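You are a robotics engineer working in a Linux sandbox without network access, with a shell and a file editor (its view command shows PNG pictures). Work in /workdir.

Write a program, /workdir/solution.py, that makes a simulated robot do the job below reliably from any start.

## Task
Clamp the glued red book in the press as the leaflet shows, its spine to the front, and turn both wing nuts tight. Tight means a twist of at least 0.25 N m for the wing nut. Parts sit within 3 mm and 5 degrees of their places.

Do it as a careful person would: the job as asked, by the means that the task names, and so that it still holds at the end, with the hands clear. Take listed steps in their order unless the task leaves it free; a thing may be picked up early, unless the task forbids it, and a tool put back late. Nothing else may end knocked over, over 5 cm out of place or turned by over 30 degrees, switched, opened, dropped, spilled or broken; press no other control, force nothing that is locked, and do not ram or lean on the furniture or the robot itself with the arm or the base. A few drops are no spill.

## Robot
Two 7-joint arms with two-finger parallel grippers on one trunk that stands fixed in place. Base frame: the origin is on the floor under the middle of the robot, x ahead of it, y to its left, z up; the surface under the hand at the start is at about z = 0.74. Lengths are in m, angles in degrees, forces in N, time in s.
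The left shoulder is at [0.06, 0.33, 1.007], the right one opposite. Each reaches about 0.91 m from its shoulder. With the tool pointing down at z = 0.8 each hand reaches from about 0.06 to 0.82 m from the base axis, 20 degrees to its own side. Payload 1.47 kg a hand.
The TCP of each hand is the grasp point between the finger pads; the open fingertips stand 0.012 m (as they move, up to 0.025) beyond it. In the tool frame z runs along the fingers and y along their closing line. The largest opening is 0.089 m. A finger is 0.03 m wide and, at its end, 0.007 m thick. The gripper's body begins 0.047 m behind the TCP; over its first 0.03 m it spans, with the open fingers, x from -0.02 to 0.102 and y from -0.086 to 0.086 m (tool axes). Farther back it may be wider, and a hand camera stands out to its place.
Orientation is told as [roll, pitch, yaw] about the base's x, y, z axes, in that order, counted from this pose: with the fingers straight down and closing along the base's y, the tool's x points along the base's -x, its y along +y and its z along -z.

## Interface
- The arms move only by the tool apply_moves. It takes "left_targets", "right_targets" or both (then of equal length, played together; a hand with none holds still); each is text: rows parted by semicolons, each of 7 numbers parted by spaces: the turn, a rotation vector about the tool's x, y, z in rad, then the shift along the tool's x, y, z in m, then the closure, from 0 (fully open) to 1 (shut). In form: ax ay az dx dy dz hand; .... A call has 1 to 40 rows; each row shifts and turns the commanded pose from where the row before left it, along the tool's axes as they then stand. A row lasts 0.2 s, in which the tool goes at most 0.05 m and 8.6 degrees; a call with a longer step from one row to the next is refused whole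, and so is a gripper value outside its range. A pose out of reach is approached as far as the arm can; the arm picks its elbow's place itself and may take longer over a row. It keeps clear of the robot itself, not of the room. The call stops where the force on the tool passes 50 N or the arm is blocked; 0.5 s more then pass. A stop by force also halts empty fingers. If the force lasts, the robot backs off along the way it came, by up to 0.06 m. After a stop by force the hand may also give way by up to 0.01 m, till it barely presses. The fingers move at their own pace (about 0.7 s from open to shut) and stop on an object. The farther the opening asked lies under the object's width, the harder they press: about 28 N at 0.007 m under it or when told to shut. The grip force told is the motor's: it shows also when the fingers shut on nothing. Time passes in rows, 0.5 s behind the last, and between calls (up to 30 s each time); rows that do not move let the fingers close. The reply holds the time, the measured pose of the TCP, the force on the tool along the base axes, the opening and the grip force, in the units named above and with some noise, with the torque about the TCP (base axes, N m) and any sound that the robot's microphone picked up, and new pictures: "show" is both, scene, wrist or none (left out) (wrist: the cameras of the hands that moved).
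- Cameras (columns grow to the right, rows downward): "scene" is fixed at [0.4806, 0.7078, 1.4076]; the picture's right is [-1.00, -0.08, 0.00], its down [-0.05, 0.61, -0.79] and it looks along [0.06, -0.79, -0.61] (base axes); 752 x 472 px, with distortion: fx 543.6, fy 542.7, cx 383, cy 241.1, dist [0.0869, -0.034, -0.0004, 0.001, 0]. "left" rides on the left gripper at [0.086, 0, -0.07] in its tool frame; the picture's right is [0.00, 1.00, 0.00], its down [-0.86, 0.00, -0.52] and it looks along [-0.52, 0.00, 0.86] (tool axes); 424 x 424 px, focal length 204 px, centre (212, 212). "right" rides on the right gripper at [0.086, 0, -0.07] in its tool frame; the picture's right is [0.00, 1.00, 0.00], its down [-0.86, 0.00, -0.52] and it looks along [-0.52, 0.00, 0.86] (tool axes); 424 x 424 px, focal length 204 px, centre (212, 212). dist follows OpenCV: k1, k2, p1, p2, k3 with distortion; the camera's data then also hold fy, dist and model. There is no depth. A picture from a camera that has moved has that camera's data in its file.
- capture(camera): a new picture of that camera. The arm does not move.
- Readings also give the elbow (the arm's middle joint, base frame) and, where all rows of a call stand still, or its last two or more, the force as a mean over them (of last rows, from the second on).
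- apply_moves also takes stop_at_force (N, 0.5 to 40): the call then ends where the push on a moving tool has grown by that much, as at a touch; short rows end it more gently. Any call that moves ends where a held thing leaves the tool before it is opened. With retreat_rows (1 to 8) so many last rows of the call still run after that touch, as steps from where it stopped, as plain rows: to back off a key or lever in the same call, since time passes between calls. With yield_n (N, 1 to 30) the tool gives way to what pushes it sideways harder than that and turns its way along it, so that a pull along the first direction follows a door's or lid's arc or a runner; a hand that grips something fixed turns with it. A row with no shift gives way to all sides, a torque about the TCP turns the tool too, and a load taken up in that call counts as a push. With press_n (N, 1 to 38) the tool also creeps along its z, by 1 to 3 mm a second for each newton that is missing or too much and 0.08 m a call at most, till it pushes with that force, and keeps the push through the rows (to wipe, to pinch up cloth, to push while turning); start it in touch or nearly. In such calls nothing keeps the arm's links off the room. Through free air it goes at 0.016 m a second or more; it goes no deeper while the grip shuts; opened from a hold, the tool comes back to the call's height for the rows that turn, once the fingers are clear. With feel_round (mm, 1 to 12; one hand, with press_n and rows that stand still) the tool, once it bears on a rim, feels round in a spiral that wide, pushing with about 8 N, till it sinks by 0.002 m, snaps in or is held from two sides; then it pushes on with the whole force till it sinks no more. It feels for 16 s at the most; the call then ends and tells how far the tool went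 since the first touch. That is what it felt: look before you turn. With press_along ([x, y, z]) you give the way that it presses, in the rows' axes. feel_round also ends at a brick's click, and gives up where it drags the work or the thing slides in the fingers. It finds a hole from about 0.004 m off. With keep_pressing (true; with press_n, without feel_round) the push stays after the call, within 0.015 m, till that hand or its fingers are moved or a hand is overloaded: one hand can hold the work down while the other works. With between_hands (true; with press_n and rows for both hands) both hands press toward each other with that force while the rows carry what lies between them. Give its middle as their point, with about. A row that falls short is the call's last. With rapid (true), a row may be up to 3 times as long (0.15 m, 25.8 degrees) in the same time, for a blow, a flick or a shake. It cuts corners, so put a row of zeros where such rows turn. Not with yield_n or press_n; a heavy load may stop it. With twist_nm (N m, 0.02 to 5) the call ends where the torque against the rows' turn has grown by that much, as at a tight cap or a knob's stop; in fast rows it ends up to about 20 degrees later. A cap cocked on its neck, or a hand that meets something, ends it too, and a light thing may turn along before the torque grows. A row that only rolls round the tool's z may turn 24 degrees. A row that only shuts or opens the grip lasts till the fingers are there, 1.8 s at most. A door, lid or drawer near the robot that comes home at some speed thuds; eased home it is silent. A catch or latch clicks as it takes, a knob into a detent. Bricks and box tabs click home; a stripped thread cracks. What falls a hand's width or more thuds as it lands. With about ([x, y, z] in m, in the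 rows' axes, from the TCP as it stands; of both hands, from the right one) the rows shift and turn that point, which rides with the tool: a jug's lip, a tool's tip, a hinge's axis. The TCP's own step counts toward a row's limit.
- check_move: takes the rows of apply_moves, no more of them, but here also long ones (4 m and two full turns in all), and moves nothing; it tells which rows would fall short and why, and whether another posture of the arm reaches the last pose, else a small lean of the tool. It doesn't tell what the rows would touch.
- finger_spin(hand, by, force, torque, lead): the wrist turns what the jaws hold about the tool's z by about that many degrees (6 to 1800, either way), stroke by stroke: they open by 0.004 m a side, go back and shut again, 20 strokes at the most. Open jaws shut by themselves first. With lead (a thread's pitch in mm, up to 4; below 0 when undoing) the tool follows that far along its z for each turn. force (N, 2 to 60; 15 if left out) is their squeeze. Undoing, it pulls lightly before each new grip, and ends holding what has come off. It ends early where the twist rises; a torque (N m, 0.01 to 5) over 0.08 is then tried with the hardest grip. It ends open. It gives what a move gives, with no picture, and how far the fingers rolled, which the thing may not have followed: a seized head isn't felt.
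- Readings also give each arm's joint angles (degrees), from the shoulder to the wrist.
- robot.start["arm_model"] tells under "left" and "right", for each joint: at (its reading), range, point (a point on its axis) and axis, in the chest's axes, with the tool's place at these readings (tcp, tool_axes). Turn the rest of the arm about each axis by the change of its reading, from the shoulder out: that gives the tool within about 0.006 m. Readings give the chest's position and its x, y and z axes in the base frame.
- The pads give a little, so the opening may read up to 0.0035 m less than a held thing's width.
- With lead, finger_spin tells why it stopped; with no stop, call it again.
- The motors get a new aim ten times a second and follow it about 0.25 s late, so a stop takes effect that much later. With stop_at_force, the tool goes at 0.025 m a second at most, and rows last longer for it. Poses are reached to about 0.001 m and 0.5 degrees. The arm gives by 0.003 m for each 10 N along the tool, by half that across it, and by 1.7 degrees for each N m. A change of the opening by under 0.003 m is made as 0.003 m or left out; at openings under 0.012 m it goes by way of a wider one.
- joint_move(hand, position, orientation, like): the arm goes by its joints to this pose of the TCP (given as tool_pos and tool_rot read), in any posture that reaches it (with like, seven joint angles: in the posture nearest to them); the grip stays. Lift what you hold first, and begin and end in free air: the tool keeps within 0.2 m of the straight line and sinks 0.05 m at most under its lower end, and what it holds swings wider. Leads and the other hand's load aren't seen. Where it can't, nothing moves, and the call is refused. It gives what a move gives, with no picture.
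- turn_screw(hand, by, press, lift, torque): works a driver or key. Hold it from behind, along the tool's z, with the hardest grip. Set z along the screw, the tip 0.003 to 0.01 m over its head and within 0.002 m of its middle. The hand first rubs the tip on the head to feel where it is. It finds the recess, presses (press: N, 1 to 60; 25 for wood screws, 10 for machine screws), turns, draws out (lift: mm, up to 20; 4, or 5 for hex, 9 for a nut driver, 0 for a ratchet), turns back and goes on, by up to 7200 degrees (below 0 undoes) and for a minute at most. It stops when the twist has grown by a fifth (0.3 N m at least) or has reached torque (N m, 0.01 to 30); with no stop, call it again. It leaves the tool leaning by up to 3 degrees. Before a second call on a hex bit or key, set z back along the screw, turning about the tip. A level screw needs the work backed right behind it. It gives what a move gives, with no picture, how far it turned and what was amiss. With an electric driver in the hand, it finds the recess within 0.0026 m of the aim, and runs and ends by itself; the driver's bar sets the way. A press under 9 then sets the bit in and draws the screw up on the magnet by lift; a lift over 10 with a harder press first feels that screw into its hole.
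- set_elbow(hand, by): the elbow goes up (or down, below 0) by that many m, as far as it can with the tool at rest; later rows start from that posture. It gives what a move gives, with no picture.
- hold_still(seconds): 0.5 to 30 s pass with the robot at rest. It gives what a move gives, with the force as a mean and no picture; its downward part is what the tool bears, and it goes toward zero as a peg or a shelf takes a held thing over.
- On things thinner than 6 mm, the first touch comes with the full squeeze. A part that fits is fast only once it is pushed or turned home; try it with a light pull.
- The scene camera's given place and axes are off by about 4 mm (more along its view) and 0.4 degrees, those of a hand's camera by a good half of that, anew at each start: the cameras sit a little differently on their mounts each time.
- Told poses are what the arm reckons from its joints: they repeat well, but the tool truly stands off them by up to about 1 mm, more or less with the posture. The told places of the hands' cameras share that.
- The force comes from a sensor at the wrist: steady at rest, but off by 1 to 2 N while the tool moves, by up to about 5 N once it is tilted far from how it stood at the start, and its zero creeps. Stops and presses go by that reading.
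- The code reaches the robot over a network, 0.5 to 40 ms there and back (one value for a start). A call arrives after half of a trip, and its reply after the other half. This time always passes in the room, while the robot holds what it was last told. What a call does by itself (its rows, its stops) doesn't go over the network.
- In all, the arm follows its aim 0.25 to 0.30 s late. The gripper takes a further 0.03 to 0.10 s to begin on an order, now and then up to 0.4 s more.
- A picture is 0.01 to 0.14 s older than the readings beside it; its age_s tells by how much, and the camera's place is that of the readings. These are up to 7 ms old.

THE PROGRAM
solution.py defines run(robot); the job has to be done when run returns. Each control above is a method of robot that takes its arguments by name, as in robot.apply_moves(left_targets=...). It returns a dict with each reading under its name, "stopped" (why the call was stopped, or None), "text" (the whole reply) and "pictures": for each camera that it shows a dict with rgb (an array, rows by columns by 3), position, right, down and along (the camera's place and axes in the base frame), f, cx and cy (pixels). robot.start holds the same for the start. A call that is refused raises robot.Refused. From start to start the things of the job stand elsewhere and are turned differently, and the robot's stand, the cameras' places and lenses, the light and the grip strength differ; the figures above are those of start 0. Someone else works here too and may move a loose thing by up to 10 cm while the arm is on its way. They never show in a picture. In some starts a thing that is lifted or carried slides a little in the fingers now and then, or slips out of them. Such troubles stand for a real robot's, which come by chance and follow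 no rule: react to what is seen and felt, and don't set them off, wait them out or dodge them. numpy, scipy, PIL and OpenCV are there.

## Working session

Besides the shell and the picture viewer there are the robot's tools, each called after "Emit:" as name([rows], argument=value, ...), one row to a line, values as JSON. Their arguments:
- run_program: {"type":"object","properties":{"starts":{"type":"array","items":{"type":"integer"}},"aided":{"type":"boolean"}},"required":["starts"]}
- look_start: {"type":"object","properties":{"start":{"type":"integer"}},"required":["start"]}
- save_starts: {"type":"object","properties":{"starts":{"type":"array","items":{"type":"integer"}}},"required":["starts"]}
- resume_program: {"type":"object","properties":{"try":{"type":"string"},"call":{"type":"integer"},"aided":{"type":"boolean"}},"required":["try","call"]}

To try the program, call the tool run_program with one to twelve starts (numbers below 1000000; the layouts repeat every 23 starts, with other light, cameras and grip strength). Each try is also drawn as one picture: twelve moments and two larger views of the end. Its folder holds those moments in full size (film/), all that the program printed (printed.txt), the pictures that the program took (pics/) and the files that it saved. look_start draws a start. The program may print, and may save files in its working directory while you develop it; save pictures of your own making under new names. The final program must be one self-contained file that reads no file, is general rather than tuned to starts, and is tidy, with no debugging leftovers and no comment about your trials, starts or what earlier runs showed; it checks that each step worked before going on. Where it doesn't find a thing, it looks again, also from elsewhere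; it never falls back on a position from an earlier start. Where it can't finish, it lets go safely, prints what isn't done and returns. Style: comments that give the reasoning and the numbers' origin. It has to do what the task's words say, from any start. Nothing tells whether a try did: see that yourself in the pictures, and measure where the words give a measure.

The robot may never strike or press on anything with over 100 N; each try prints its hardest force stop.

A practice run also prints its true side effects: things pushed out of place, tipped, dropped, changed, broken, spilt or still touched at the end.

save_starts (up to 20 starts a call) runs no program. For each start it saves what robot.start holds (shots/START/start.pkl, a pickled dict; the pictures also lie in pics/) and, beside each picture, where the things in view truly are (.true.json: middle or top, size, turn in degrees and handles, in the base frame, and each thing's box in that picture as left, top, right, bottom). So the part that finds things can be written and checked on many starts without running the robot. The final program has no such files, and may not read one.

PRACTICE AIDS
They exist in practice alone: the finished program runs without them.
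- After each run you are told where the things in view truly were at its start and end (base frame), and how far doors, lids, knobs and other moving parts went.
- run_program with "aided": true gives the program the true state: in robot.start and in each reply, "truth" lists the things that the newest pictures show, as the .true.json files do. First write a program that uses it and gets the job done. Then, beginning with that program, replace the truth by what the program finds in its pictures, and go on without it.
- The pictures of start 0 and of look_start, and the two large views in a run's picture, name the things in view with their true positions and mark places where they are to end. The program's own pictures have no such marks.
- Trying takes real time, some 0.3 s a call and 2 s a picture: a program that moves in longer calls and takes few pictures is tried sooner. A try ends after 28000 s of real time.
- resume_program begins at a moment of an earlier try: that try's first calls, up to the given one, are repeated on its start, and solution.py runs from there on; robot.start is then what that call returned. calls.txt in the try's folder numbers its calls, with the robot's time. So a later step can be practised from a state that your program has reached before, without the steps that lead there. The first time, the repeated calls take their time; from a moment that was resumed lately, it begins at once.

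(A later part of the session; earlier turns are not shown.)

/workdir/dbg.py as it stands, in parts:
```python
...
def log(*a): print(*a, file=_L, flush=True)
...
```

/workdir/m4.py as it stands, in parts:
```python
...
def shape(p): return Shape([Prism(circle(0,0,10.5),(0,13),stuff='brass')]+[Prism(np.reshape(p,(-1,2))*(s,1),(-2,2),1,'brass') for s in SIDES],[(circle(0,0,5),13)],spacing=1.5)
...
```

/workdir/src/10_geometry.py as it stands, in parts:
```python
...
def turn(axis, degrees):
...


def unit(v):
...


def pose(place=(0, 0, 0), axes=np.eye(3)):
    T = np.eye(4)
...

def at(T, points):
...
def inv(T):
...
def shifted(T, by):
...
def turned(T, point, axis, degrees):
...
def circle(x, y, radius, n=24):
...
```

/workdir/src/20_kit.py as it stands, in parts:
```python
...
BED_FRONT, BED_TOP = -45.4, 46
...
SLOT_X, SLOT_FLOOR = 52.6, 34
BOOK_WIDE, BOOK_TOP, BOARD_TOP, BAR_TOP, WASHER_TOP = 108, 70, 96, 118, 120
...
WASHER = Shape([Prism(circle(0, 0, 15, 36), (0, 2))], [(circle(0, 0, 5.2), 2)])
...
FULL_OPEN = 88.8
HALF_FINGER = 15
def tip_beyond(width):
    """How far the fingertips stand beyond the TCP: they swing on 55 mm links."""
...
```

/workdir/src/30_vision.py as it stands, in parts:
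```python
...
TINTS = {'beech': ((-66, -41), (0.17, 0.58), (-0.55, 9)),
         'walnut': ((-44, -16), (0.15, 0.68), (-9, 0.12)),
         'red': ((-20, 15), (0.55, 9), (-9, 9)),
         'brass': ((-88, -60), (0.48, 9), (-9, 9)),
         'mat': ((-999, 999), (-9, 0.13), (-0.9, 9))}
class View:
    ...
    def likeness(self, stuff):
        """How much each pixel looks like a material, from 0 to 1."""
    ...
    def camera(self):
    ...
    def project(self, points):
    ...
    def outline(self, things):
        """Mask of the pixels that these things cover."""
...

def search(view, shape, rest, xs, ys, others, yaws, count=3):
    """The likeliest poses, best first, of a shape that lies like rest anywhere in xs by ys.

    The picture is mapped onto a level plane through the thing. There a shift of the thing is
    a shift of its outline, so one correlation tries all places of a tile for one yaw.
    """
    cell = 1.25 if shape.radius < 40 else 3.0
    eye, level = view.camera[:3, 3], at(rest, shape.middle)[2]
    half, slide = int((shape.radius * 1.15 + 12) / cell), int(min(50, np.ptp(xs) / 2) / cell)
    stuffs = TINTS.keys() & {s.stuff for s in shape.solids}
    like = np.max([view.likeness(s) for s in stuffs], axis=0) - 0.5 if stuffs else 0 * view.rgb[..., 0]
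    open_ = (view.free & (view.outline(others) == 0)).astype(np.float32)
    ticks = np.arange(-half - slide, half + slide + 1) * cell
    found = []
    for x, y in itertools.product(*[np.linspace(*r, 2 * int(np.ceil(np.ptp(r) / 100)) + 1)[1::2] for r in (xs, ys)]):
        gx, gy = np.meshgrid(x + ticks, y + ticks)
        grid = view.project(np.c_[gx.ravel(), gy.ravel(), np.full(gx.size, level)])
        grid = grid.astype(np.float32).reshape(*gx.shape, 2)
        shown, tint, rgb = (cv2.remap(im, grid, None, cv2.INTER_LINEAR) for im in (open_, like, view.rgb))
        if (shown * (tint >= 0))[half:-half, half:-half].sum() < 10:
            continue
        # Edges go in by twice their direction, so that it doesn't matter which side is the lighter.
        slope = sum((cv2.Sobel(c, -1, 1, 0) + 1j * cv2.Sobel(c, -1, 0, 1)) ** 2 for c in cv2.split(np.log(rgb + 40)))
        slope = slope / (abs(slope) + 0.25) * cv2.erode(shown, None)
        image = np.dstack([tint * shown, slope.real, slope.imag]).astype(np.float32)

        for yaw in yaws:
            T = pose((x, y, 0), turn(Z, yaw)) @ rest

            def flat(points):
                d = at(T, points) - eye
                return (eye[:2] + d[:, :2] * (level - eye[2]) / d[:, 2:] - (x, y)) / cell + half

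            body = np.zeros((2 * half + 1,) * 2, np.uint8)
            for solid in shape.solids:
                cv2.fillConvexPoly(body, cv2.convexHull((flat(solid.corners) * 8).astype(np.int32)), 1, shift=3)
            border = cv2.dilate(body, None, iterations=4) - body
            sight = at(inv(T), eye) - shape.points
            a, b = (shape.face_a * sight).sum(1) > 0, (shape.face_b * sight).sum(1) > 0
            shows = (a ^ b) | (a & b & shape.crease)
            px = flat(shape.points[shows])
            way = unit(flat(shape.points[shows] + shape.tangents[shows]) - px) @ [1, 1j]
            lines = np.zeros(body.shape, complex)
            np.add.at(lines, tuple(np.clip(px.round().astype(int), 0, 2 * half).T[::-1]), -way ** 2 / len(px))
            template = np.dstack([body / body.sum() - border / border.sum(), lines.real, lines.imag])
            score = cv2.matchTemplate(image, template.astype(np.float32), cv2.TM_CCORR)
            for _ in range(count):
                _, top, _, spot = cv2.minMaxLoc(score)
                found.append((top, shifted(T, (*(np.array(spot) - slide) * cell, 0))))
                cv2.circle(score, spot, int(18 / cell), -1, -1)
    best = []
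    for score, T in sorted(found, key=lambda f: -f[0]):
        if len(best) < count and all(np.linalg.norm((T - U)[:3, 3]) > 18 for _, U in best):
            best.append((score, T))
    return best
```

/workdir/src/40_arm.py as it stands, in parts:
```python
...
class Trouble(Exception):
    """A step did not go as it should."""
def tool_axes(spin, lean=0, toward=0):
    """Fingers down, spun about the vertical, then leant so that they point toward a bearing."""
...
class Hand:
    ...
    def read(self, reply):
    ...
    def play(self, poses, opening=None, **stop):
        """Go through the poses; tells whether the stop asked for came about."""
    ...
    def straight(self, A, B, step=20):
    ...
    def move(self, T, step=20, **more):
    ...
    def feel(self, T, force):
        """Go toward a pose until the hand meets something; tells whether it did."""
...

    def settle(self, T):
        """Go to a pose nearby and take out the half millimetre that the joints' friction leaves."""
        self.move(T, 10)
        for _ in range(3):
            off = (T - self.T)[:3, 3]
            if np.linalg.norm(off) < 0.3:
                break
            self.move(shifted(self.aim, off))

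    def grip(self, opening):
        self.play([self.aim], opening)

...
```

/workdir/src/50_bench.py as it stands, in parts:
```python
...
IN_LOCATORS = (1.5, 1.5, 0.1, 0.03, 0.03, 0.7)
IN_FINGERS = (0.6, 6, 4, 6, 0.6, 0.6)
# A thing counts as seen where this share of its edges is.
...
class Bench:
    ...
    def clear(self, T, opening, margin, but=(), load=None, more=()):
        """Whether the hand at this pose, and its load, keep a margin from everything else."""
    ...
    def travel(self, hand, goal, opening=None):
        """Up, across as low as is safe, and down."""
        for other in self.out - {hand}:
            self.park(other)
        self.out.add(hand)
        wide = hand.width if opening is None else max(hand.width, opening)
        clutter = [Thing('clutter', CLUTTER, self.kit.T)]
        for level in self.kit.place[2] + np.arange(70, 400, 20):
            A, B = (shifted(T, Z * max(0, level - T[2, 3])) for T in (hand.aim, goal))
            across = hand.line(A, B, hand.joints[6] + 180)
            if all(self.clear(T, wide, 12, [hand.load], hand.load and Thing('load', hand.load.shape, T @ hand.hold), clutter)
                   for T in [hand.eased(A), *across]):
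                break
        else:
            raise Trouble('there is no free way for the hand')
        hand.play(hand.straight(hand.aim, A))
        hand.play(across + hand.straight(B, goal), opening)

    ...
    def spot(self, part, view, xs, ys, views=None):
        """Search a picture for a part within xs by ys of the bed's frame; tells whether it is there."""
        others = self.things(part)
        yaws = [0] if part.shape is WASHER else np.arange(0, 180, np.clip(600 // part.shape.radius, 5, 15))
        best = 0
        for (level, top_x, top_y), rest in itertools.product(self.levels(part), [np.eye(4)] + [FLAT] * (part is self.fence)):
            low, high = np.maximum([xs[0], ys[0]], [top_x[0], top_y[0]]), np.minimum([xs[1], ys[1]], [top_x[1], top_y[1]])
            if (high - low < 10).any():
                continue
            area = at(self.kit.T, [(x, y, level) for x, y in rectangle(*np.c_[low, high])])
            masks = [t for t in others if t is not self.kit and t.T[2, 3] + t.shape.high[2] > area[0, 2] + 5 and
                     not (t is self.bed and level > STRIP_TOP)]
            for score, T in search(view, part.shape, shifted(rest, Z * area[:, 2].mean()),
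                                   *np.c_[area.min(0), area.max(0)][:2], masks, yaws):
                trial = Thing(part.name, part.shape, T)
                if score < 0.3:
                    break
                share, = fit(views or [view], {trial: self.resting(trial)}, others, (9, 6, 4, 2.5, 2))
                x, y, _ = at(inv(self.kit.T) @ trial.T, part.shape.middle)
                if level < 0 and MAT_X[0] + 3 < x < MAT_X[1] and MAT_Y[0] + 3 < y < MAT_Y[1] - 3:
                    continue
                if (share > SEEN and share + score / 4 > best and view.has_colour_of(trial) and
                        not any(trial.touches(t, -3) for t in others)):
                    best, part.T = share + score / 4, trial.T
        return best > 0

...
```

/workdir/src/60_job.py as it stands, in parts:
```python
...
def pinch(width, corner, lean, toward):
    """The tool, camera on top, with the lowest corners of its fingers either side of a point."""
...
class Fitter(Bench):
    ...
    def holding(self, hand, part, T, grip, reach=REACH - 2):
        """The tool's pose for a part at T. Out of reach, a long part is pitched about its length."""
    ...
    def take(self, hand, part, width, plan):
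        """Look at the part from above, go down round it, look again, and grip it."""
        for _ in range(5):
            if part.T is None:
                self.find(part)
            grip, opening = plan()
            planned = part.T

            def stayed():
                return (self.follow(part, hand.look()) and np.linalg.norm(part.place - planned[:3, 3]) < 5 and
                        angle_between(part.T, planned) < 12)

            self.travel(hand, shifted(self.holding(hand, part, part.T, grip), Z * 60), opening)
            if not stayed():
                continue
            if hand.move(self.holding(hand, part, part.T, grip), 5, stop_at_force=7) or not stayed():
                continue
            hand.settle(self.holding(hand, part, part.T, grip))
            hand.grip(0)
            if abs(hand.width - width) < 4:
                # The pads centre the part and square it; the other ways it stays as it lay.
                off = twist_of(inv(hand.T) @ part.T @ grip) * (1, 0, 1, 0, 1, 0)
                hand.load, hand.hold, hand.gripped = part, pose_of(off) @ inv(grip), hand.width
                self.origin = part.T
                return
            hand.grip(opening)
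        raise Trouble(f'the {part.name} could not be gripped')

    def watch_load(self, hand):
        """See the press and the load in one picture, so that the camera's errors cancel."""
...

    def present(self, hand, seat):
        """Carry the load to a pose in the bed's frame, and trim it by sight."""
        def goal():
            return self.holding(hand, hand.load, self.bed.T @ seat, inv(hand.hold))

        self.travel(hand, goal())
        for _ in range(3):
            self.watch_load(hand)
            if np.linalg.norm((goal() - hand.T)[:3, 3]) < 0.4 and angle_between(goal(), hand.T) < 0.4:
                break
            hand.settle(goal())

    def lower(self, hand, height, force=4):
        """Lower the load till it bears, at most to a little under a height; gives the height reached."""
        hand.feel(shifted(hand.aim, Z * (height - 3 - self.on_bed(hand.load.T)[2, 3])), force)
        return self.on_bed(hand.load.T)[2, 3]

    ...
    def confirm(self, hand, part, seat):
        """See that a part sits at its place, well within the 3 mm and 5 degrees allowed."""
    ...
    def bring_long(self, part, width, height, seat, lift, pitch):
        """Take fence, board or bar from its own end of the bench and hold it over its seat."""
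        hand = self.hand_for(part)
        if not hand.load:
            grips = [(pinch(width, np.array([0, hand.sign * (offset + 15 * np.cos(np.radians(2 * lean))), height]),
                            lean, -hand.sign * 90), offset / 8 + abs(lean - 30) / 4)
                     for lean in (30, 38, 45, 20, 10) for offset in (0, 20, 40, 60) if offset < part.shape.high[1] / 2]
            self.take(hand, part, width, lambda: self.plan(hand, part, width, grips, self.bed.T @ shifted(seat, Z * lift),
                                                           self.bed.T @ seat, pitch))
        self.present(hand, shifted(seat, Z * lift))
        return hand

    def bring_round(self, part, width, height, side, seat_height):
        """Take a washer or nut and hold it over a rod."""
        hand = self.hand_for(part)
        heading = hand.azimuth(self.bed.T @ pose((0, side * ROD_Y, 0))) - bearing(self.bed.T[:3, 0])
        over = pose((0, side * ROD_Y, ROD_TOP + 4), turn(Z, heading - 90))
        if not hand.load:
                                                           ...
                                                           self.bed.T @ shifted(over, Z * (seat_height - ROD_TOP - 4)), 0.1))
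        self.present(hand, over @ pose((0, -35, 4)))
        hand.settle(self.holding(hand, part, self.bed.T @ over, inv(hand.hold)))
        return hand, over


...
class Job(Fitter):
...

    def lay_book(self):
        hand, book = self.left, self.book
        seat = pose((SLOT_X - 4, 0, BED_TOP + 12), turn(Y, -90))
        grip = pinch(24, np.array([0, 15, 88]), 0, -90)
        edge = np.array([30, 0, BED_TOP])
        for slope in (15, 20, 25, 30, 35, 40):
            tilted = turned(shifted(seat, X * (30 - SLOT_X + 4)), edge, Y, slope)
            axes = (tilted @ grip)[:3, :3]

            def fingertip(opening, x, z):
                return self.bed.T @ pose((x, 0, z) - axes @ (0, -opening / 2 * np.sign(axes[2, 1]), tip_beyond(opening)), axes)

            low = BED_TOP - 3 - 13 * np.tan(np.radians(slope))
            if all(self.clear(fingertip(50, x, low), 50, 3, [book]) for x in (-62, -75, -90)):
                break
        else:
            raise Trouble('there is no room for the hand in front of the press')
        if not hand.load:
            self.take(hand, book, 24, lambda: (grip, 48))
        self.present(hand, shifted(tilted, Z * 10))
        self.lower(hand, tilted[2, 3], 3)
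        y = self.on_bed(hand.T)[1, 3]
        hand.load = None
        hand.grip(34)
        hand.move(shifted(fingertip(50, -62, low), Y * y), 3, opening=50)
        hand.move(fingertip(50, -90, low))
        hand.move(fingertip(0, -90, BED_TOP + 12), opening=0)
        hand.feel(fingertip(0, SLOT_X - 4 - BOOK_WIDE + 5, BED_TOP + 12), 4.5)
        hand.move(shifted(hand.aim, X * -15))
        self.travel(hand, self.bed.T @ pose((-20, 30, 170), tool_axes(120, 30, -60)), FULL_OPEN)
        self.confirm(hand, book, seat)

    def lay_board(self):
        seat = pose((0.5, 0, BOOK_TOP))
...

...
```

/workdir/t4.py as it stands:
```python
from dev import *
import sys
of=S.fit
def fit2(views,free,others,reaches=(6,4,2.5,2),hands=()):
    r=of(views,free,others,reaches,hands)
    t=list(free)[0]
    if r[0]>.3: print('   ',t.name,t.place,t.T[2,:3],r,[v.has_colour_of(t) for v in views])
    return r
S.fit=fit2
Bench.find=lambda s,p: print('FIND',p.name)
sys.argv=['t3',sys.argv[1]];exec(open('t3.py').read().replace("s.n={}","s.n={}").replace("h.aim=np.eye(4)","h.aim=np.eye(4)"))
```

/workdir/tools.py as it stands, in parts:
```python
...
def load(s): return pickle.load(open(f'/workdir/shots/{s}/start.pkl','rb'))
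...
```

View /workdir/v/s.png

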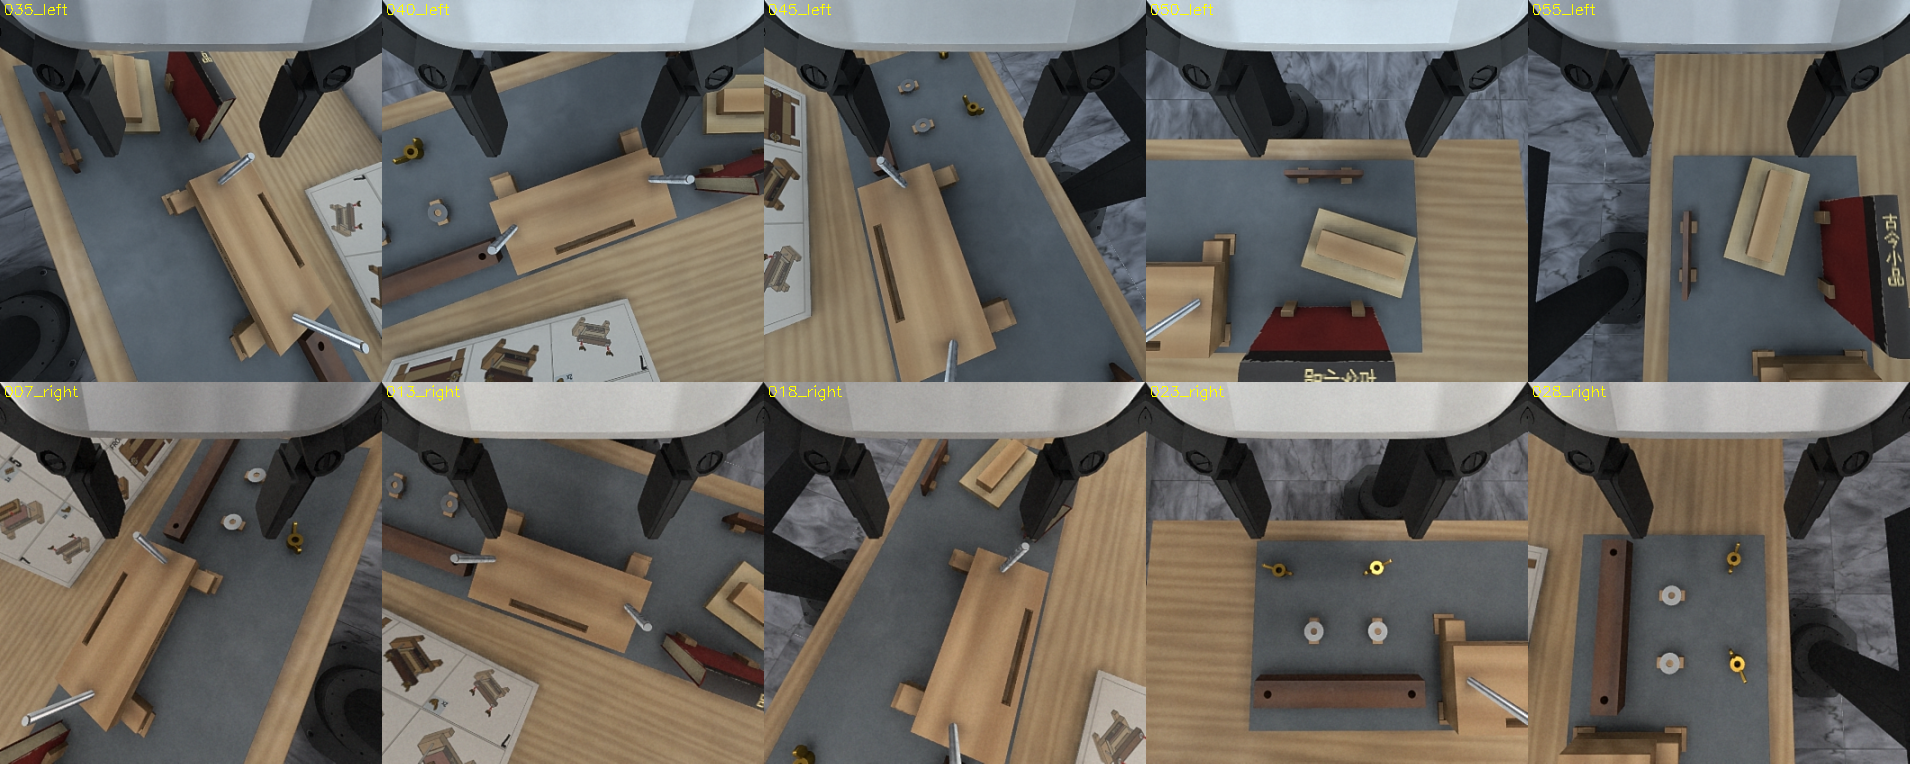

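```bash
cd /workdir && python3 - <<'E'
p='src/30_vision.py';s=open(p).read()
a=s.index("def search(")
s=s[:a]+'''def search(view, shape, rest, xs, ys, others, yaws, count=3):
    """The likeliest poses, best first, of a shape that lies like rest anywhere in xs by ys.

    The picture is mapped onto a level plane through the thing. There a shift of the thing is
    nearly a shift of its outline, so one correlation tries all places of a tile for one yaw.
    """
    cell = 1.25 if shape.radius < 40 else 3.0
    eye, level = view.camera[:3, 3], at(rest, shape.middle)[2]
    half = int((shape.radius * 1.15 + 12) / cell)
    stuffs = TINTS.keys() & {s.stuff for s in shape.solids}
    like = np.max([view.likeness(s) for s in stuffs], axis=0) - 0.5 if stuffs else 0 * view.rgb[..., 0]
    open_ = (view.free & (view.outline(others) == 0)).astype(np.float32)

    def template(middle, yaw):
        T = pose((*middle, 0), turn(Z, yaw)) @ rest

        def flat(points):
            d = at(T, points) - eye
            return (eye[:2] + d[:, :2] * (level - eye[2]) / d[:, 2:] - middle) / cell + half

        body = np.zeros((2 * half + 1,) * 2, np.uint8)
        for solid in shape.solids:
            cv2.fillConvexPoly(body, cv2.convexHull((flat(solid.corners) * 8).astype(np.int32)), 1, shift=3)
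        border = cv2.dilate(body, None, iterations=4) - body
        sight = at(inv(T), eye) - shape.points
        a, b = (shape.face_a * sight).sum(1) > 0, (shape.face_b * sight).sum(1) > 0
        shows = (a ^ b) | (a & b & shape.crease)
        px = flat(shape.points[shows])
        way = unit(flat(shape.points[shows] + shape.tangents[shows]) - px) @ [1, 1j]
        lines = np.zeros(body.shape, complex)
        np.add.at(lines, tuple(np.clip(px.round().astype(int), 0, 2 * half).T[::-1]), -way ** 2 / len(px))
        return np.dstack([body / body.sum() - border / border.sum(), lines.real, lines.imag]).astype(np.float32)

    def tile(middle, span, yaws):
        slide = int(span / cell)
        ticks = np.arange(-half - slide, half + slide + 1) * cell
        gx, gy = np.meshgrid(middle[0] + ticks, middle[1] + ticks)
        grid = view.project(np.c_[gx.ravel(), gy.ravel(), np.full(gx.size, level)])
        grid = grid.astype(np.float32).reshape(*gx.shape, 2)
        shown, tint, rgb = (cv2.remap(im, grid, None, cv2.INTER_LINEAR) for im in (open_, like, view.rgb))
        if (shown * (tint >= 0))[half:-half, half:-half].sum() < 10:
            return
        # Edges go in by twice their direction, so that it doesn't matter which side is the lighter.
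        slope = sum((cv2.Sobel(c, -1, 1, 0) + 1j * cv2.Sobel(c, -1, 0, 1)) ** 2 for c in cv2.split(np.log(rgb + 40)))
        slope = slope / (abs(slope) + 0.25) * cv2.erode(shown, None)
        image = np.dstack([tint * shown, slope.real, slope.imag]).astype(np.float32)
        for yaw in yaws:
            score = cv2.matchTemplate(image, template(middle, yaw), cv2.TM_CCORR)
            for _ in range(count):
                _, top, _, spot = cv2.minMaxLoc(score)
                yield top, middle + (np.array(spot) - slide) * cell, yaw
                cv2.circle(score, spot, int(18 / cell), -1, -1)

    def best_of(found):
        best = []
        for f in sorted(found, key=lambda f: -f[0]):
            if len(best) < count and all(np.linalg.norm(f[1] - b[1]) > 18 for b in best):
                best.append(f)
        return best

    middles = itertools.product(*[np.linspace(*r, 2 * int(np.ceil(np.ptp(r) / 100)) + 1)[1::2] for r in (xs, ys)])
    best = best_of(f for middle in middles for f in tile(np.array(middle), 50, yaws))
    # The outline of a tall thing changes across a tile, so each find is tried again in a tile of its own.
    for _ in range(2):
        best = best_of(best + [f for _, middle, _ in best for f in tile(middle, 18, yaws)])
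    return [(score, pose((*middle, 0), turn(Z, yaw)) @ rest) for score, middle, yaw in best]
'''
open(p,'w').write(s)

p='src/50_bench.py';s=open(p).read()
s=s.replace("""yaws = [0] if part.shape is WASHER else np.arange(0, 180, np.clip(600 // part.shape.radius, 5, 15))""","""yaws = [0] if part.shape is WASHER else np.arange(-90, 90, np.clip(600 // part.shape.radius, 5, 15))""")
s=s.replace("""        hand.play(hand.straight(hand.aim, A))
""","""        if A[2, 3] > hand.aim[2, 3]:
            hand.move(A)
""")
open(p,'w').write(s)

p='src/40_arm.py';s=open(p).read()
a=s.index("    def settle(");b=s.index("    def grip(")
s=s[:a]+'''    def settle(self, T, within=0.3):
        """Go to a pose nearby, and finely.

        The joints stick by half a millimetre, but alike each time that they come the same way.
        """
        aim = T
        for _ in range(4):
            self.play(self.straight(self.aim, shifted(aim, (-2, 2, 3)), 10) + [shifted(aim, (-2, -2, 3))] * 2 + [aim] * 2)
            off = (T - self.T)[:3, 3]
            if np.linalg.norm(off[:2]) < within:
                break
            aim = shifted(aim, off)

'''+s[b:]
open(p,'w').write(s)

p='src/60_job.py';s=open(p).read()
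s=s.replace("""            hand.settle(self.holding(hand, part, part.T, grip))
            hand.grip(0)""","""            goal = self.holding(hand, part, part.T, grip)
            if np.linalg.norm((goal - hand.T)[:3, 3]) > 1:
                hand.settle(goal, 0.8)
            hand.grip(0)""")
a=s.index("    def present(");b=s.index("    def lower(")
s=s[:a]+'''    def present(self, hand, seat, within):
        """Carry the load to a pose in the bed's frame, and trim it by sight."""
        def goal():
            return self.holding(hand, hand.load, self.bed.T @ seat, inv(hand.hold))

        self.travel(hand, goal())
        for _ in range(3):
            self.watch_load(hand)
            off = np.linalg.norm((goal() - hand.T)[:3, 3])
            hand.settle(goal(), within)
            if off < 4:
                break

'''+s[b:]
s=s.replace("self.present(hand, shifted(seat, Z * lift))","self.present(hand, shifted(seat, Z * lift), 0.3 if part is self.bar else 0.6)")
s=s.replace("self.present(hand, over @ pose((0, -35, 4)))","self.present(hand, over @ pose((0, -35, 4)), 1)")
a=s.index("    def lay_book(");b=s.index("    def lay_board(")
s=s[:a]+'''    def lay_book(self):
        hand, book = self.left, self.book
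        seat = pose((SLOT_X - 4, 0, BED_TOP + 12), turn(Y, -90))
        grip = pinch(24, np.array([0, 0, 86]), 25, -90)
        for slope in (20, 25, 30, 35, 40):
            tilted = turned(shifted(seat, X * (30 - seat[0, 3])), (30, 0, BED_TOP), Y, slope)
            axes = (tilted @ grip)[:3, :3]

            def fingertip(opening, x, z):
                corner = (-HALF_FINGER, -opening / 2 * np.sign(axes[2, 1]), tip_beyond(opening))
                return self.bed.T @ pose((x, 0, z) - axes @ corner, axes)

            low = BED_TOP - 3 - 13 * np.tan(np.radians(slope))
            if all(self.clear(fingertip(50, x, low), 50, 3, [book]) for x in (-62, -75, -90)):
                break
        else:
            raise Trouble('there is no room for the hand in front of the press')
        if not hand.load:
            self.take(hand, book, 24, lambda: (grip, 48))
        self.present(hand, shifted(tilted, Z * 10), 0.6)
        self.lower(hand, tilted[2, 3], 3)
        hand.load = None
        hand.grip(34)
        hand.move(fingertip(50, -62, low), 3, opening=50)
        hand.move(fingertip(50, -90, low))
        hand.move(fingertip(0, -90, BED_TOP + 12), opening=0)
        hand.feel(fingertip(0, SLOT_X - 4 - BOOK_WIDE + 5, BED_TOP + 12), 4.5)
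        hand.move(shifted(hand.aim, X * -15))
        self.travel(hand, self.bed.T @ pose((-30, 30, 170), tool_axes(120, 30, -60)), FULL_OPEN)
        self.confirm(hand, book, seat)

'''+s[b:]
open(p,'w').write(s)
p='src/50_bench.py';s=open(p).read()
s=s.replace("IN_FINGERS = (0.6, 6, 4, 6, 0.6, 0.6)","IN_FINGERS = (0.6, 4, 1.5, 1.5, 0.5, 0.5)")
open(p,'w').write(s)
E
./build.sh; python3 t4.py runs/021_start1 2>&1 | grep -E "book|start|FIND" | cut -c1-150; python3 t3.py 'runs/020*'; ./build.sh dbg.py
```

```text
    book [664.17 294.33 748.72] [0. 0. 1.] [np.float64(0.3103448275862069)] [np.True_, np.True_, np.False_, np.True_, np.True_]
    book [669.91 283.18 739.82] [ 0. -0.  1.] [np.float64(0.5484633569739953)] [np.True_, np.True_, np.False_, np.True_, np.True_]
    book [656.52 284.25 740.03] [-0. -0.  1.] [np.float64(0.35108958837772397)] [np.True_, np.True_, np.False_, np.True_, np.True_]
    book [674.68 285.53 748.66] [0. 0. 1.] [np.float64(0.819327731092437)] [np.True_, np.True_, np.False_, np.True_, np.True_]
    book [678.92 285.41 740.12] [-0. -0.  1.] [np.float64(0.4613259668508287)] [np.True_, np.True_, np.False_, np.True_, np.True_]
    book [658.61 285.87 739.88] [ 0. -0.  1.] [np.float64(0.4326241134751773)] [np.True_, np.True_, np.False_, np.True_, np.True_]
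_start1  bo:0.2/0 pr:0.4/-0 cr:0.3/-0 fe:0.4/-0 wi:0.3/0 wi:0.2/0 wa:0.4/-0 wa:0.4/-0 19s
start15  bo:0.6/-1 pr:0.3/0 cr:0.1/0 fe:0.5/1 wi:0.2/-1 wi:0.2/-1 wa:0.4/0 wa:0.4/0 17s
start17  bo:0.4/-0 pr:0.4/-0 cr:0.5/-1 fe:0.3/0 wi:0.3/-0 wi:0.2/0 wa:0.2/0 wa:0.2/0 16s
_start5  bo:0.5/-0 pr:0.2/-0 cr:0.2/-0 fe:0.6/-0 wi:0.3/0 wi:0.5/0 wa:0.2/-0 wa:0.2/-0 16s
_start7  bo:0.6/-0 pr:0.2/0 cr:0.1/0 fe:0.5/0 wi:0.2/-0 wi:0.3/0 wa:0.2/0 wa:0.2/0 17s
```

Emit:
run_program(starts=[1], aided=true)

```text
start 1: the program ran to its end; ended at 141 s after 76 calls; force stops 0; side effects: none; picture: runs/022_start1/film.png
truly, at the start (base frame, m): fence strip middle [0.458, 0.285, 0.765], turned -90.0 degrees; glued book middle [0.675, 0.285, 0.803], turned 0.0 degrees; pressing board middle [0.579, 0.339, 0.762], turned -107.0 degrees; cross bar middle [0.665, -0.265, 0.76], turned -90.0 degrees; washer middle [0.578, -0.205, 0.758], turned -90.0 degrees; washer middle [0.578, -0.305, 0.758], turned -90.0 degrees; wing nut middle [0.478, -0.205, 0.762], turned 116.0 degrees; wing nut middle [0.482, -0.362, 0.762], turned -107.0 degrees; press kit board middle [0.58, 0.015, 0.759], turned -90.0 degrees; book press bed middle [0.635, 0.015, 0.814], turned -90.0 degrees
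truly, at the end (base frame, m): fence strip middle [0.69, 0.015, 0.799], turned -90.0 degrees; glued book middle [0.631, 0.015, 0.807], turned -174.0 degrees; pressing board middle [0.579, 0.339, 0.762], turned -107.0 degrees; cross bar middle [0.665, -0.265, 0.76], turned -90.0 degrees; washer middle [0.578, -0.205, 0.758], turned -90.0 degrees; washer middle [0.578, -0.305, 0.758], turned -90.0 degrees; wing nut middle [0.482, -0.362, 0.762], turned -107.0 degrees; book press bed middle [0.635, 0.015, 0.814], turned -90.0 degrees; press kit board middle [0.58, 0.015, 0.759], turned -90.0 degrees; book press leaflet middle [0.907, -0.182, 0.873], turned -96.0 degrees
e 659, in travel
    hand.play(across + hand.straight(B, goal), opening)
    ~~~~~~~~~^^^^^^^^^^^^^^^^^^^^^^^^^^^^^^^^^^^^^^^^^^
  File "solution.py", line 550, in play
    raise Trouble(f'the {self.side} arm did not get where it should')
<run_path>.Trouble: the left arm did not get where it should
```

```bash
cd /workdir && cat > lg.sh <<'E'
#!/bin/bash
# lg.sh RUN [from-pattern] [n]
sed -n "/${2:-fit_fence}/,\$p" runs/$1*/log.txt | sed 's/; the commanded pose now.*//; s/(left hand): //; s/(right hand): //; s/the force on the tool changed by as much as was asked/FORCE/; s/\/move\/play//; s/\/play//; s/  */ /g' | cut -c1-${W:-260} | head -${3:-200}
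E
chmod +x lg.sh; ./lg.sh 022
```

```text
 33 76s fit_fence/bring_long/take/travel l [-176.7 275.6 103.3] w31.9 F[ 0.3 0.2 -0.5] Tz-0.02 q[ 84 -62 -90 138 -42 53 -65]
 fit@35 _long/take/stayed/follow fence share 0.81 moved [ 0. 0.5 -0. -0. 0. 0. ] onbed [-176.9 270.5 -0.4 -0.1 -0.1 0.1] est-true [-0.6 1.2 -0.9] tilt 0 yaw -90.0
 36 81s fit_fence/bring_long/take l [-176.3 275.6 43.3] w31.9 F[-0.1 0. -0.4] Tz0.03 q[ 89 -63 -101 139 -48 46 -66]
 fit@38 _long/take/stayed/follow fence share 0.88 moved [ 0.1 0. -0. -0. 0. 0.3] onbed [-176.8 270.6 -0.4 -0.1 -0.1 0.4] est-true [-0.5 1.2 -0.9] tilt 0 yaw -90.0
 39 83s fit_fence/bring_long/take/settle l [-176.5 275.8 43.7] w31.9 F[ 0.1 -0.1 -0.3] Tz0.00 q[ 89 -63 -101 139 -48 46 -66]
 40 85s fit_fence/bring_long/take/settle l [-176. 276.9 44.2] w31.9 F[ 0.1 0. -0.4] Tz0.01 q[ 89 -63 -101 139 -48 46 -66]
 41 86s fit_fence/bring_long/take/grip l [-176.1 277. 44.2] w8.1 F[-0.1 0.1 -0.6] Tz0.04 q[ 89 -63 -101 139 -48 46 -66]
 42 88s _fence/bring_long/present/travel l [-176.7 277.1 189.3] w8.1 F[ 0.3 0. -0.6] Tz-0.02 q[ 80 -61 -76 134 -33 63 -64]
 43 92s fit_fence/bring_long/present/travel l [53.1 4.7 96.4] w8.1 F[ 0.2 0.3 -0.3] Tz-0.01 q[ 160 -70 -112 75 -39 55 -54]
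 fit@45 t/watch_load/watch_press bed share 0.88 moved [ 0. -0.3 0. -0. -0. -0.1] onbed [ 0. 0. -0. 0. -0. -0.] est-true [-1. -0. -1.9] tilt 0 yaw -90.0
 fit@45 _long/present/watch_load fence share 0.84 moved [-0.5 -0.6 0.1 -0. -0.2 -0.1] onbed [52. -1.9 51.8 -0.2 -0.3 0. ] est-true [-1.1 0. -1.5] tilt 0 yaw -90.0
 46 95s fit_fence/bring_long/present/settle l [53.5 5.1 95.5] w8.1 F[ 0.2 0. -0.3] Tz0.00 q[ 160 -70 -112 74 -39 56 -54]
 47 96s fit_fence/bring_long/present/settle l [54. 6.2 96.5] w8.1 F[-0.2 -0.2 -0.6] Tz0.03 q[ 160 -70 -112 74 -39 56 -54]
 48 99s fit_fence/lower/feel l [54.5 6.5 78.5] w8.1 F[ 0.3 0. -0.1] Tz0.00 q[ 160 -72 -113 74 -40 54 -54] stopped in row 9 FORCE
 49 100s fit_fence/let_go/grip l [54.4 6.5 78.5] w20.1 F[ 0. 0. -0.3] Tz0.01 q[ 160 -72 -113 74 -40 54 -54]
 50 101s fit_fence/let_go l [ 53.6 7.2 123.3] w20.1 F[-0.2 0.1 -0.4] Tz0.01 q[ 160 -68 -111 73 -38 58 -54]
 fit@52 ence/confirm/watch_press bed share 0.96 moved [ 0.1 0.1 0. -0. -0. -0.1] onbed [ 0. -0. -0. 0. 0. -0.] est-true [-0.8 0.1 -1.8] tilt 0 yaw -90.0
 fit@52 fit_fence/confirm fence share 0.94 moved [ 0.1 0. -0.1 0.1 0. 0.3] onbed [52.7 0. 33.9 0.1 0. 0.3] est-true [-1.1 -0.1 -1.3] tilt 0 yaw -90.0
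 53 104s lay_book/take/travel l [ 53.5 6.7 170.1] w20.1 F[-0.1 -0.2 -0.2] Tz0.01 q[ 160 -65 -108 70 -36 63 -53]
 54 106s lay_book/take/travel l [ 39.8 266.6 175.2] w48.0 F[ 0.1 -0.3 -0.3] Tz0.00 q[ 128 -60 -103 83 -35 72 -70]
 fit@56 _book/take/stayed/follow book share 0.88 moved [ 0. -0.4 0. 0. -0. -0. ] onbed [ 39.7 270. 0. 0. -0.3 0.2] est-true [-0.3 -0.1 -2.3] tilt 90 yaw 0.0
 57 110s lay_book/take l [ 40.4 267. 115.3] w48.0 F[ 0. 0.5 -0.5] Tz0.00 q[ 129 -64 -107 87 -39 66 -70]
 fit@59 _book/take/stayed/follow book share 0.94 moved [-0.1 -0.1 0. -0. -0. -0. ] onbed [ 39.5 269.9 0. 0. -0.3 0.1] est-true [-0.5 -0.2 -2.3] tilt 90 yaw 0.0
 60 113s lay_book/take/settle l [ 40.3 266.6 115. ] w48.0 F[ 0.1 -0.4 -0.3] Tz0.00 q[ 129 -64 -107 87 -39 66 -70]
 61 114s lay_book/take/grip l [ 40.2 266.6 115.1] w23.9 F[ 0.2 -0.1 -0.3] Tz-0.01 q[ 129 -64 -107 87 -39 66 -70]
 62 116s lay_book/present/travel l [ 39.8 267.2 210.7] w23.9 F[ 0.1 -0.1 -3.2] Tz0.00 q[ 129 -58 -101 80 -34 76 -69]
 63 120s lay_book/present/travel l [-73.2 -1.7 105.8] w23.9 F[-0.5 0.9 -3.2] Tz-0.07 q[ 175 -56 -132 132 12 -74 -122]
 fit@65 t/watch_load/watch_press bed share 0.80 moved [ 1.2 0.3 0.1 -0. 0. 0.2] onbed [-0. 0. 0. -0. 0. 0.] est-true [ 0.3 0.4 -1.8] tilt 0 yaw -90.0
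 fit@65 _book/present/watch_load book share 0.89 moved [-0.1 -0.2 0.1 -0.1 -0.2 0.1] onbed [ 32.3 0.1 66.1 -0.3 -70.1 -0.4] est-true [ 1.2 -0.1 -1. ] tilt 90 yaw 0.0
 66 123s lay_book/present/settle l [-71.8 -2. 106.3] w23.9 F[ 0.1 0. -3.3] Tz0.00 q[ 172 -60 -127 132 12 -75 -127]
 67 124s lay_book/present/settle l [-71.5 -2.4 107.4] w23.9 F[-0.1 0.1 -3.3] Tz0.00 q[ 172 -60 -127 132 13 -74 -127]
 68 127s lay_book/lower/feel l [-71.7 -3.2 96. ] w23.9 F[-0.3 0. -0.8] Tz-0.02 q[ 171 -65 -126 130 10 -76 -131] stopped in row 6 FORCE
 69 128s lay_book/grip l [-71.5 -3.1 95.8] w33.5 F[ 0.1 0.4 -1.7] Tz-0.01 q[ 171 -64 -126 130 11 -76 -131]
 70 130s lay_book l [-77.3 -4.9 71.6] w49.6 F[-0.2 0.3 -0.3] Tz-0.02 q[ 172 -68 -128 129 8 -77 -130]
 71 131s lay_book l [-105.4 -5. 72. ] w49.6 F[ 0. -0.1 -0.8] Tz0.01 q[ 173 -68 -127 133 9 -82 -130]
 72 132s lay_book l [-115. -3.9 68.4] w0.0 F[ 0.1 0.5 -0.6] Tz-0.06 q[ 174 -69 -128 134 9 -83 -129]
 73 136s lay_book/feel l [-84.8 -4.4 67.9] w0.0 F[-1.9 0.1 -0.4] Tz-0.02 q[ 170 -71 -125 130 7 -79 -133] stopped in row 15 FORCE
 74 137s lay_book l [-100.1 -3.9 68. ] w0.0 F[-0.1 -0.1 -0.5] Tz0.03 q[ 171 -71 -125 132 8 -81 -133]
 75 138s lay_book/travel l [-99.7 -4.3 111. ] w0.0 F[ 0.1 0.1 -0.5] Tz0.00 q[ 168 -65 -120 136 14 -79 -134]
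 76 141s lay_book/travel l [-32.8 28.1 167.1] w88.7 F[-0.3 0.1 -0.1] Tz0.03 q[ 165 -83 -74 80 89 -76 -176] left hand out of reach, approached as far as the arm can: row 14 (row 14: joint 7 at its end (1 is at the shoulder); short by 0.005 m and 3.0 degrees)
!!! TROUBLE lay_book/travel the left arm did not get where it should
Traceback (most recent call last):
 File "solution.py", line 1073, in run
 try: _run(_Robot(robot))
 ~~~~^^^^^^^^^^^^^^^
 File "solution.py", line 1011, in run
 step()
 ~~~~^^
 File "solution.py", line 970, in lay_book
 self.travel(hand, self.bed.T @ pose((-30, 30, 170), tool_axes(120, 30, -60)), FULL_OPEN)
 ~~~~~~~~~~~^^^^^^^^^^^^^^^^^^^^^^^^^^^^^^^^^^^^^^^^^^^^^^^^^^^^^^^^^^^^^^^^^^^^^^^^^^^^^
 File "solution.py", line 659, in travel
 hand.play(across + hand.straight(B, goal), opening)
 ~~~~~~~~~^^^^^^^^^^^^^^^^^^^^^^^^^^^^^^^^^^^^^^^^^^
 File "solution.py", line 550, in play
 raise Trouble(f'the {self.side} arm did not get where it should')
<run_path>.Trouble: the left arm did not get where it should

cpu 19.736310505000002
```

View /workdir/runs/022_start1/film.png

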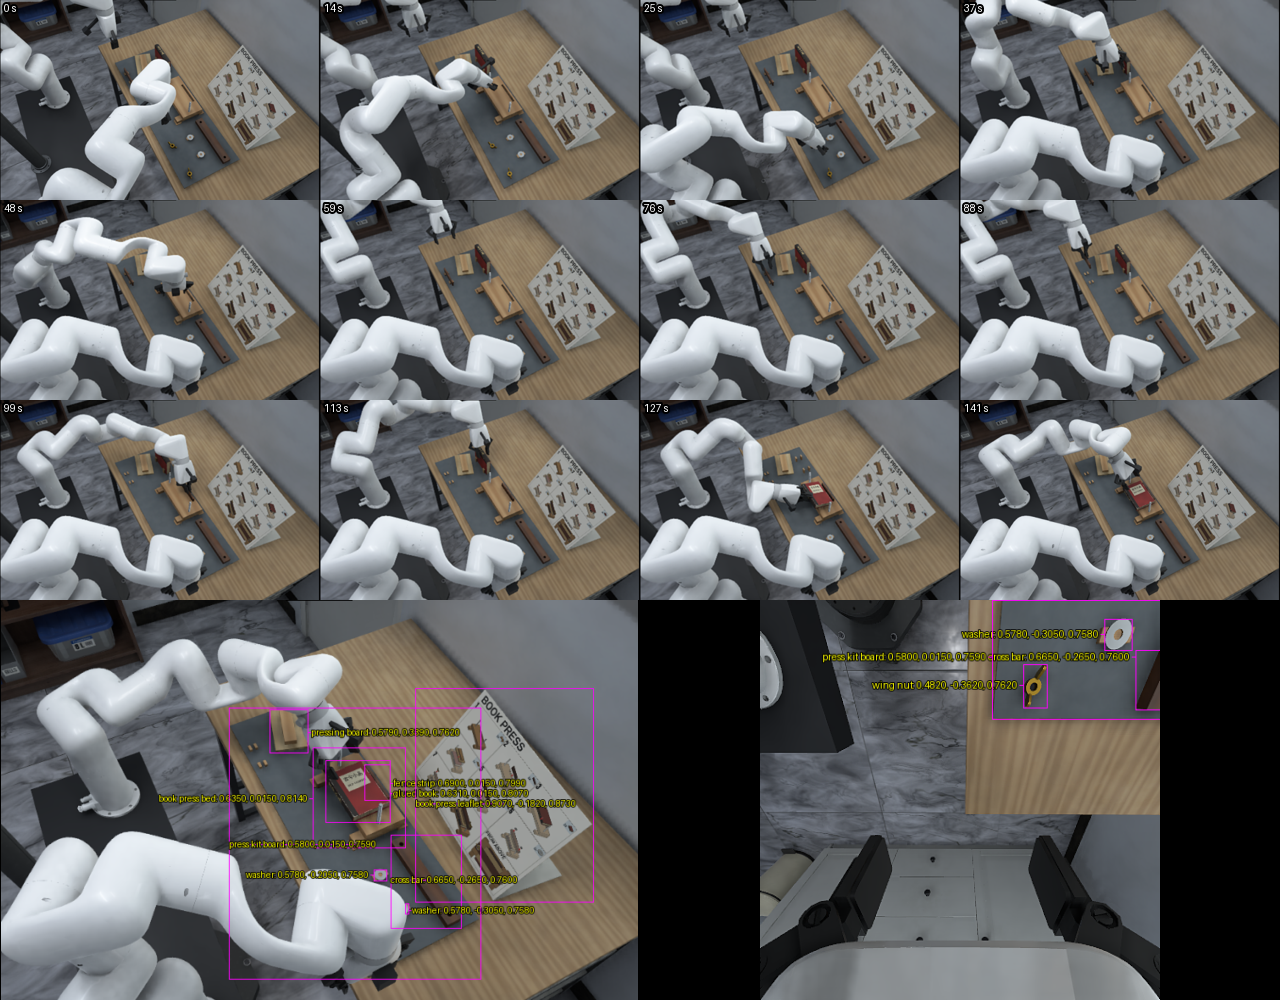

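```bash
cd /workdir && ls runs/022_start1/film runs/022_start1/pics | head -60; python3 -c "
import tools,pprint
s=tools.load(1);pprint.pprint(s['arm_model']['left'],width=200);pprint.pprint(s['arm_model']['right'],width=200)"; tail -5 runs/022_start1/calls.txt | cut -c1-200
```

```text
runs/022_start1/film:
00_0s.png
01_14s.png
02_25s.png
03_37s.png
04_48s.png
05_59s.png
06_76s.png
07_88s.png
08_99s.png
09_113s.png
10_127s.png
11_141s.png

runs/022_start1/pics:
000_left.json
000_left.png
000_right.json
000_right.png
000_scene.json
000_scene.png
005_right.json
005_right.png
009_right.json
009_right.png
013_right.json
013_right.png
017_right.json
017_right.png
021_right.json
021_right.png
026_left.json
026_left.png
030_left.json
030_left.png
034_left.json
034_left.png
038_left.json
038_left.png
042_left.json
042_left.png
046_left.json
046_left.png
050_left.json
050_left.png
058_left.json
058_left.png
067_left.json
067_left.png
072_left.json
072_left.png
075_left.json
075_left.png
083_left.json
083_left.png
{'at': [34.94, -26.33, -15.15, 117.83, -6.66, 87.72, -158.42],
 'axis': [[0.0, 0.0, -1.0], [0.5727, 0.8198, 0.0], [0.3637, -0.2541, -0.8962], [0.3608, 0.9254, -0.1159], [-0.9293, 0.3673, 0.0398], [0.3676, 0.93, 0.0], [0.0, 0.0, 1.0]],
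 'point': [[0.06, 0.33, 0.0], [0.06, 0.33, 0.0], [-0.0466, 0.4044, 0.2626], [-0.0015, 0.3897, 0.2851], [0.323, 0.2711, 0.3484], [0.323, 0.2711, 0.3484], [0.3936, 0.2432, 0.2514]],
 'range': [[-175.0, 175.0], [-116.0, 118.0], [-175.0, 175.0], [-3.0, 181.0], [-175.0, 175.0], [-95.0, 178.0], [-175.0, 175.0]],
 'slides': [False, False, False, False, False, False, False],
 'tcp': [0.3936, 0.2432, 0.1016],
 'tool_axes': [[-1.0, -0.0002, 0.0], [-0.0002, 1.0, 0.0], [0.0, 0.0, -1.0]]}
{'at': [82.96, -21.82, -50.13, 119.54, -17.13, 75.55, -140.64],
 'axis': [[0.0, 0.0, 1.0], [-0.9925, 0.1225, 0.0], [-0.0455, -0.3689, 0.9283], [-0.5489, 0.7857, 0.2853], [0.7486, 0.614, -0.2504], [-0.6341, 0.7732, 0.0002], [-0.0008, -0.0004, -1.0]],
 'point': [[0.06, -0.33, 0.0], [0.06, -0.33, 0.0], [0.0467, -0.4381, 0.272], [0.0905, -0.412, 0.2845], [0.3757, -0.2076, 0.2704], [0.3757, -0.2076, 0.2704], [0.4344, -0.1595, 0.1734]],
 'range': [[-175.0, 175.0], [-116.0, 118.0], [-175.0, 175.0], [-3.0, 181.0], [-175.0, 175.0], [-95.0, 178.0], [-175.0, 175.0]],
 'slides': [False, False, False, False, False, False, False],
 'tcp': [0.4343, -0.1595, 0.0236],
 'tool_axes': [[-1.0, 0.0, 0.0008], [0.0, 1.0, -0.0004], [-0.0008, -0.0004, -1.0]]}
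72 132.2 s apply_moves
73 135.9 s apply_moves
74 136.6 s apply_moves
75 137.8 s apply_moves
76 141.2 s apply_moves
```

```bash
cd /workdir && python3 -c "
import cv2
im=cv2.imread('runs/022_start1/film/11_141s.png');print(im.shape)
h,w=im.shape[:2];cv2.imwrite('v/a.png',cv2.resize(im[int(h*.25):int(h*.65),int(w*.42):int(w*.72)],None,fx=5,fy=5,interpolation=cv2.INTER_CUBIC))"; python3 -c "
import json,pprint
for t in json.load(open('/workdir/shots/1/pics/000_scene.true.json'))['things']: print(t)" | cut -c1-420
```

```text
(400, 640, 3)
{'name': 'fence strip', 'centre': [0.458, 0.285, 0.765], 'size': [0.12, 0.008, 0.032], 'yaw': -90.0, 'tilt': 0, 'foot_top_z': [0.749, 0.781], 'box': [291, 160, 312, 197]}
{'name': 'glued book', 'centre': [0.675, 0.285, 0.803], 'size': [0.024, 0.108, 0.152], 'yaw': 0.0, 'tilt': 90, 'foot_top_z': [0.749, 0.857], 'box': [364, 104, 402, 158]}
{'name': 'pressing board', 'centre': [0.579, 0.339, 0.762], 'size': [0.16, 0.094, 0.026], 'yaw': -107.0, 'tilt': 0, 'foot_top_z': [0.749, 0.775], 'box': [317, 126, 356, 177]}
{'name': 'cross bar', 'centre': [0.665, -0.265, 0.76], 'size': [0.25, 0.038, 0.022], 'yaw': -90.0, 'tilt': 0, 'foot_top_z': [0.749, 0.771], 'box': [460, 277, 543, 387]}
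{'name': 'washer', 'centre': [0.578, -0.205, 0.758], 'size': [0.03, 0.029, 0.002], 'yaw': -90.0, 'tilt': 0, 'foot_top_z': [0.757, 0.759], 'box': [440, 318, 455, 331]}
{'name': 'washer', 'centre': [0.578, -0.305, 0.758], 'size': [0.03, 0.029, 0.002], 'yaw': -90.0, 'tilt': 0, 'foot_top_z': [0.757, 0.759], 'box': [466, 357, 481, 371]}
{'name': 'wing nut', 'centre': [0.478, -0.205, 0.762], 'size': [0.052, 0.021, 0.025], 'yaw': 116.0, 'tilt': 0, 'foot_top_z': [0.749, 0.774], 'box': [395, 334, 417, 351]}
{'name': 'wing nut', 'centre': [0.482, -0.362, 0.762], 'size': [0.052, 0.021, 0.025], 'yaw': -107.0, 'tilt': 0, 'foot_top_z': [0.749, 0.774], 'box': [441, 396, 452, 423]}
{'name': 'press kit board', 'centre': [0.58, 0.015, 0.759], 'size': [0.84, 0.3, 0.039], 'yaw': -90.0, 'tilt': 0, 'foot_top_z': [0.74, 0.779], 'box': [269, 113, 566, 447]}
{'name': 'book press bed', 'centre': [0.635, 0.015, 0.814], 'size': [0.25, 0.15, 0.129], 'yaw': -90.0, 'tilt': 0, 'foot_top_z': [0.749, 0.878], 'box': [400, 170, 477, 292]}
```

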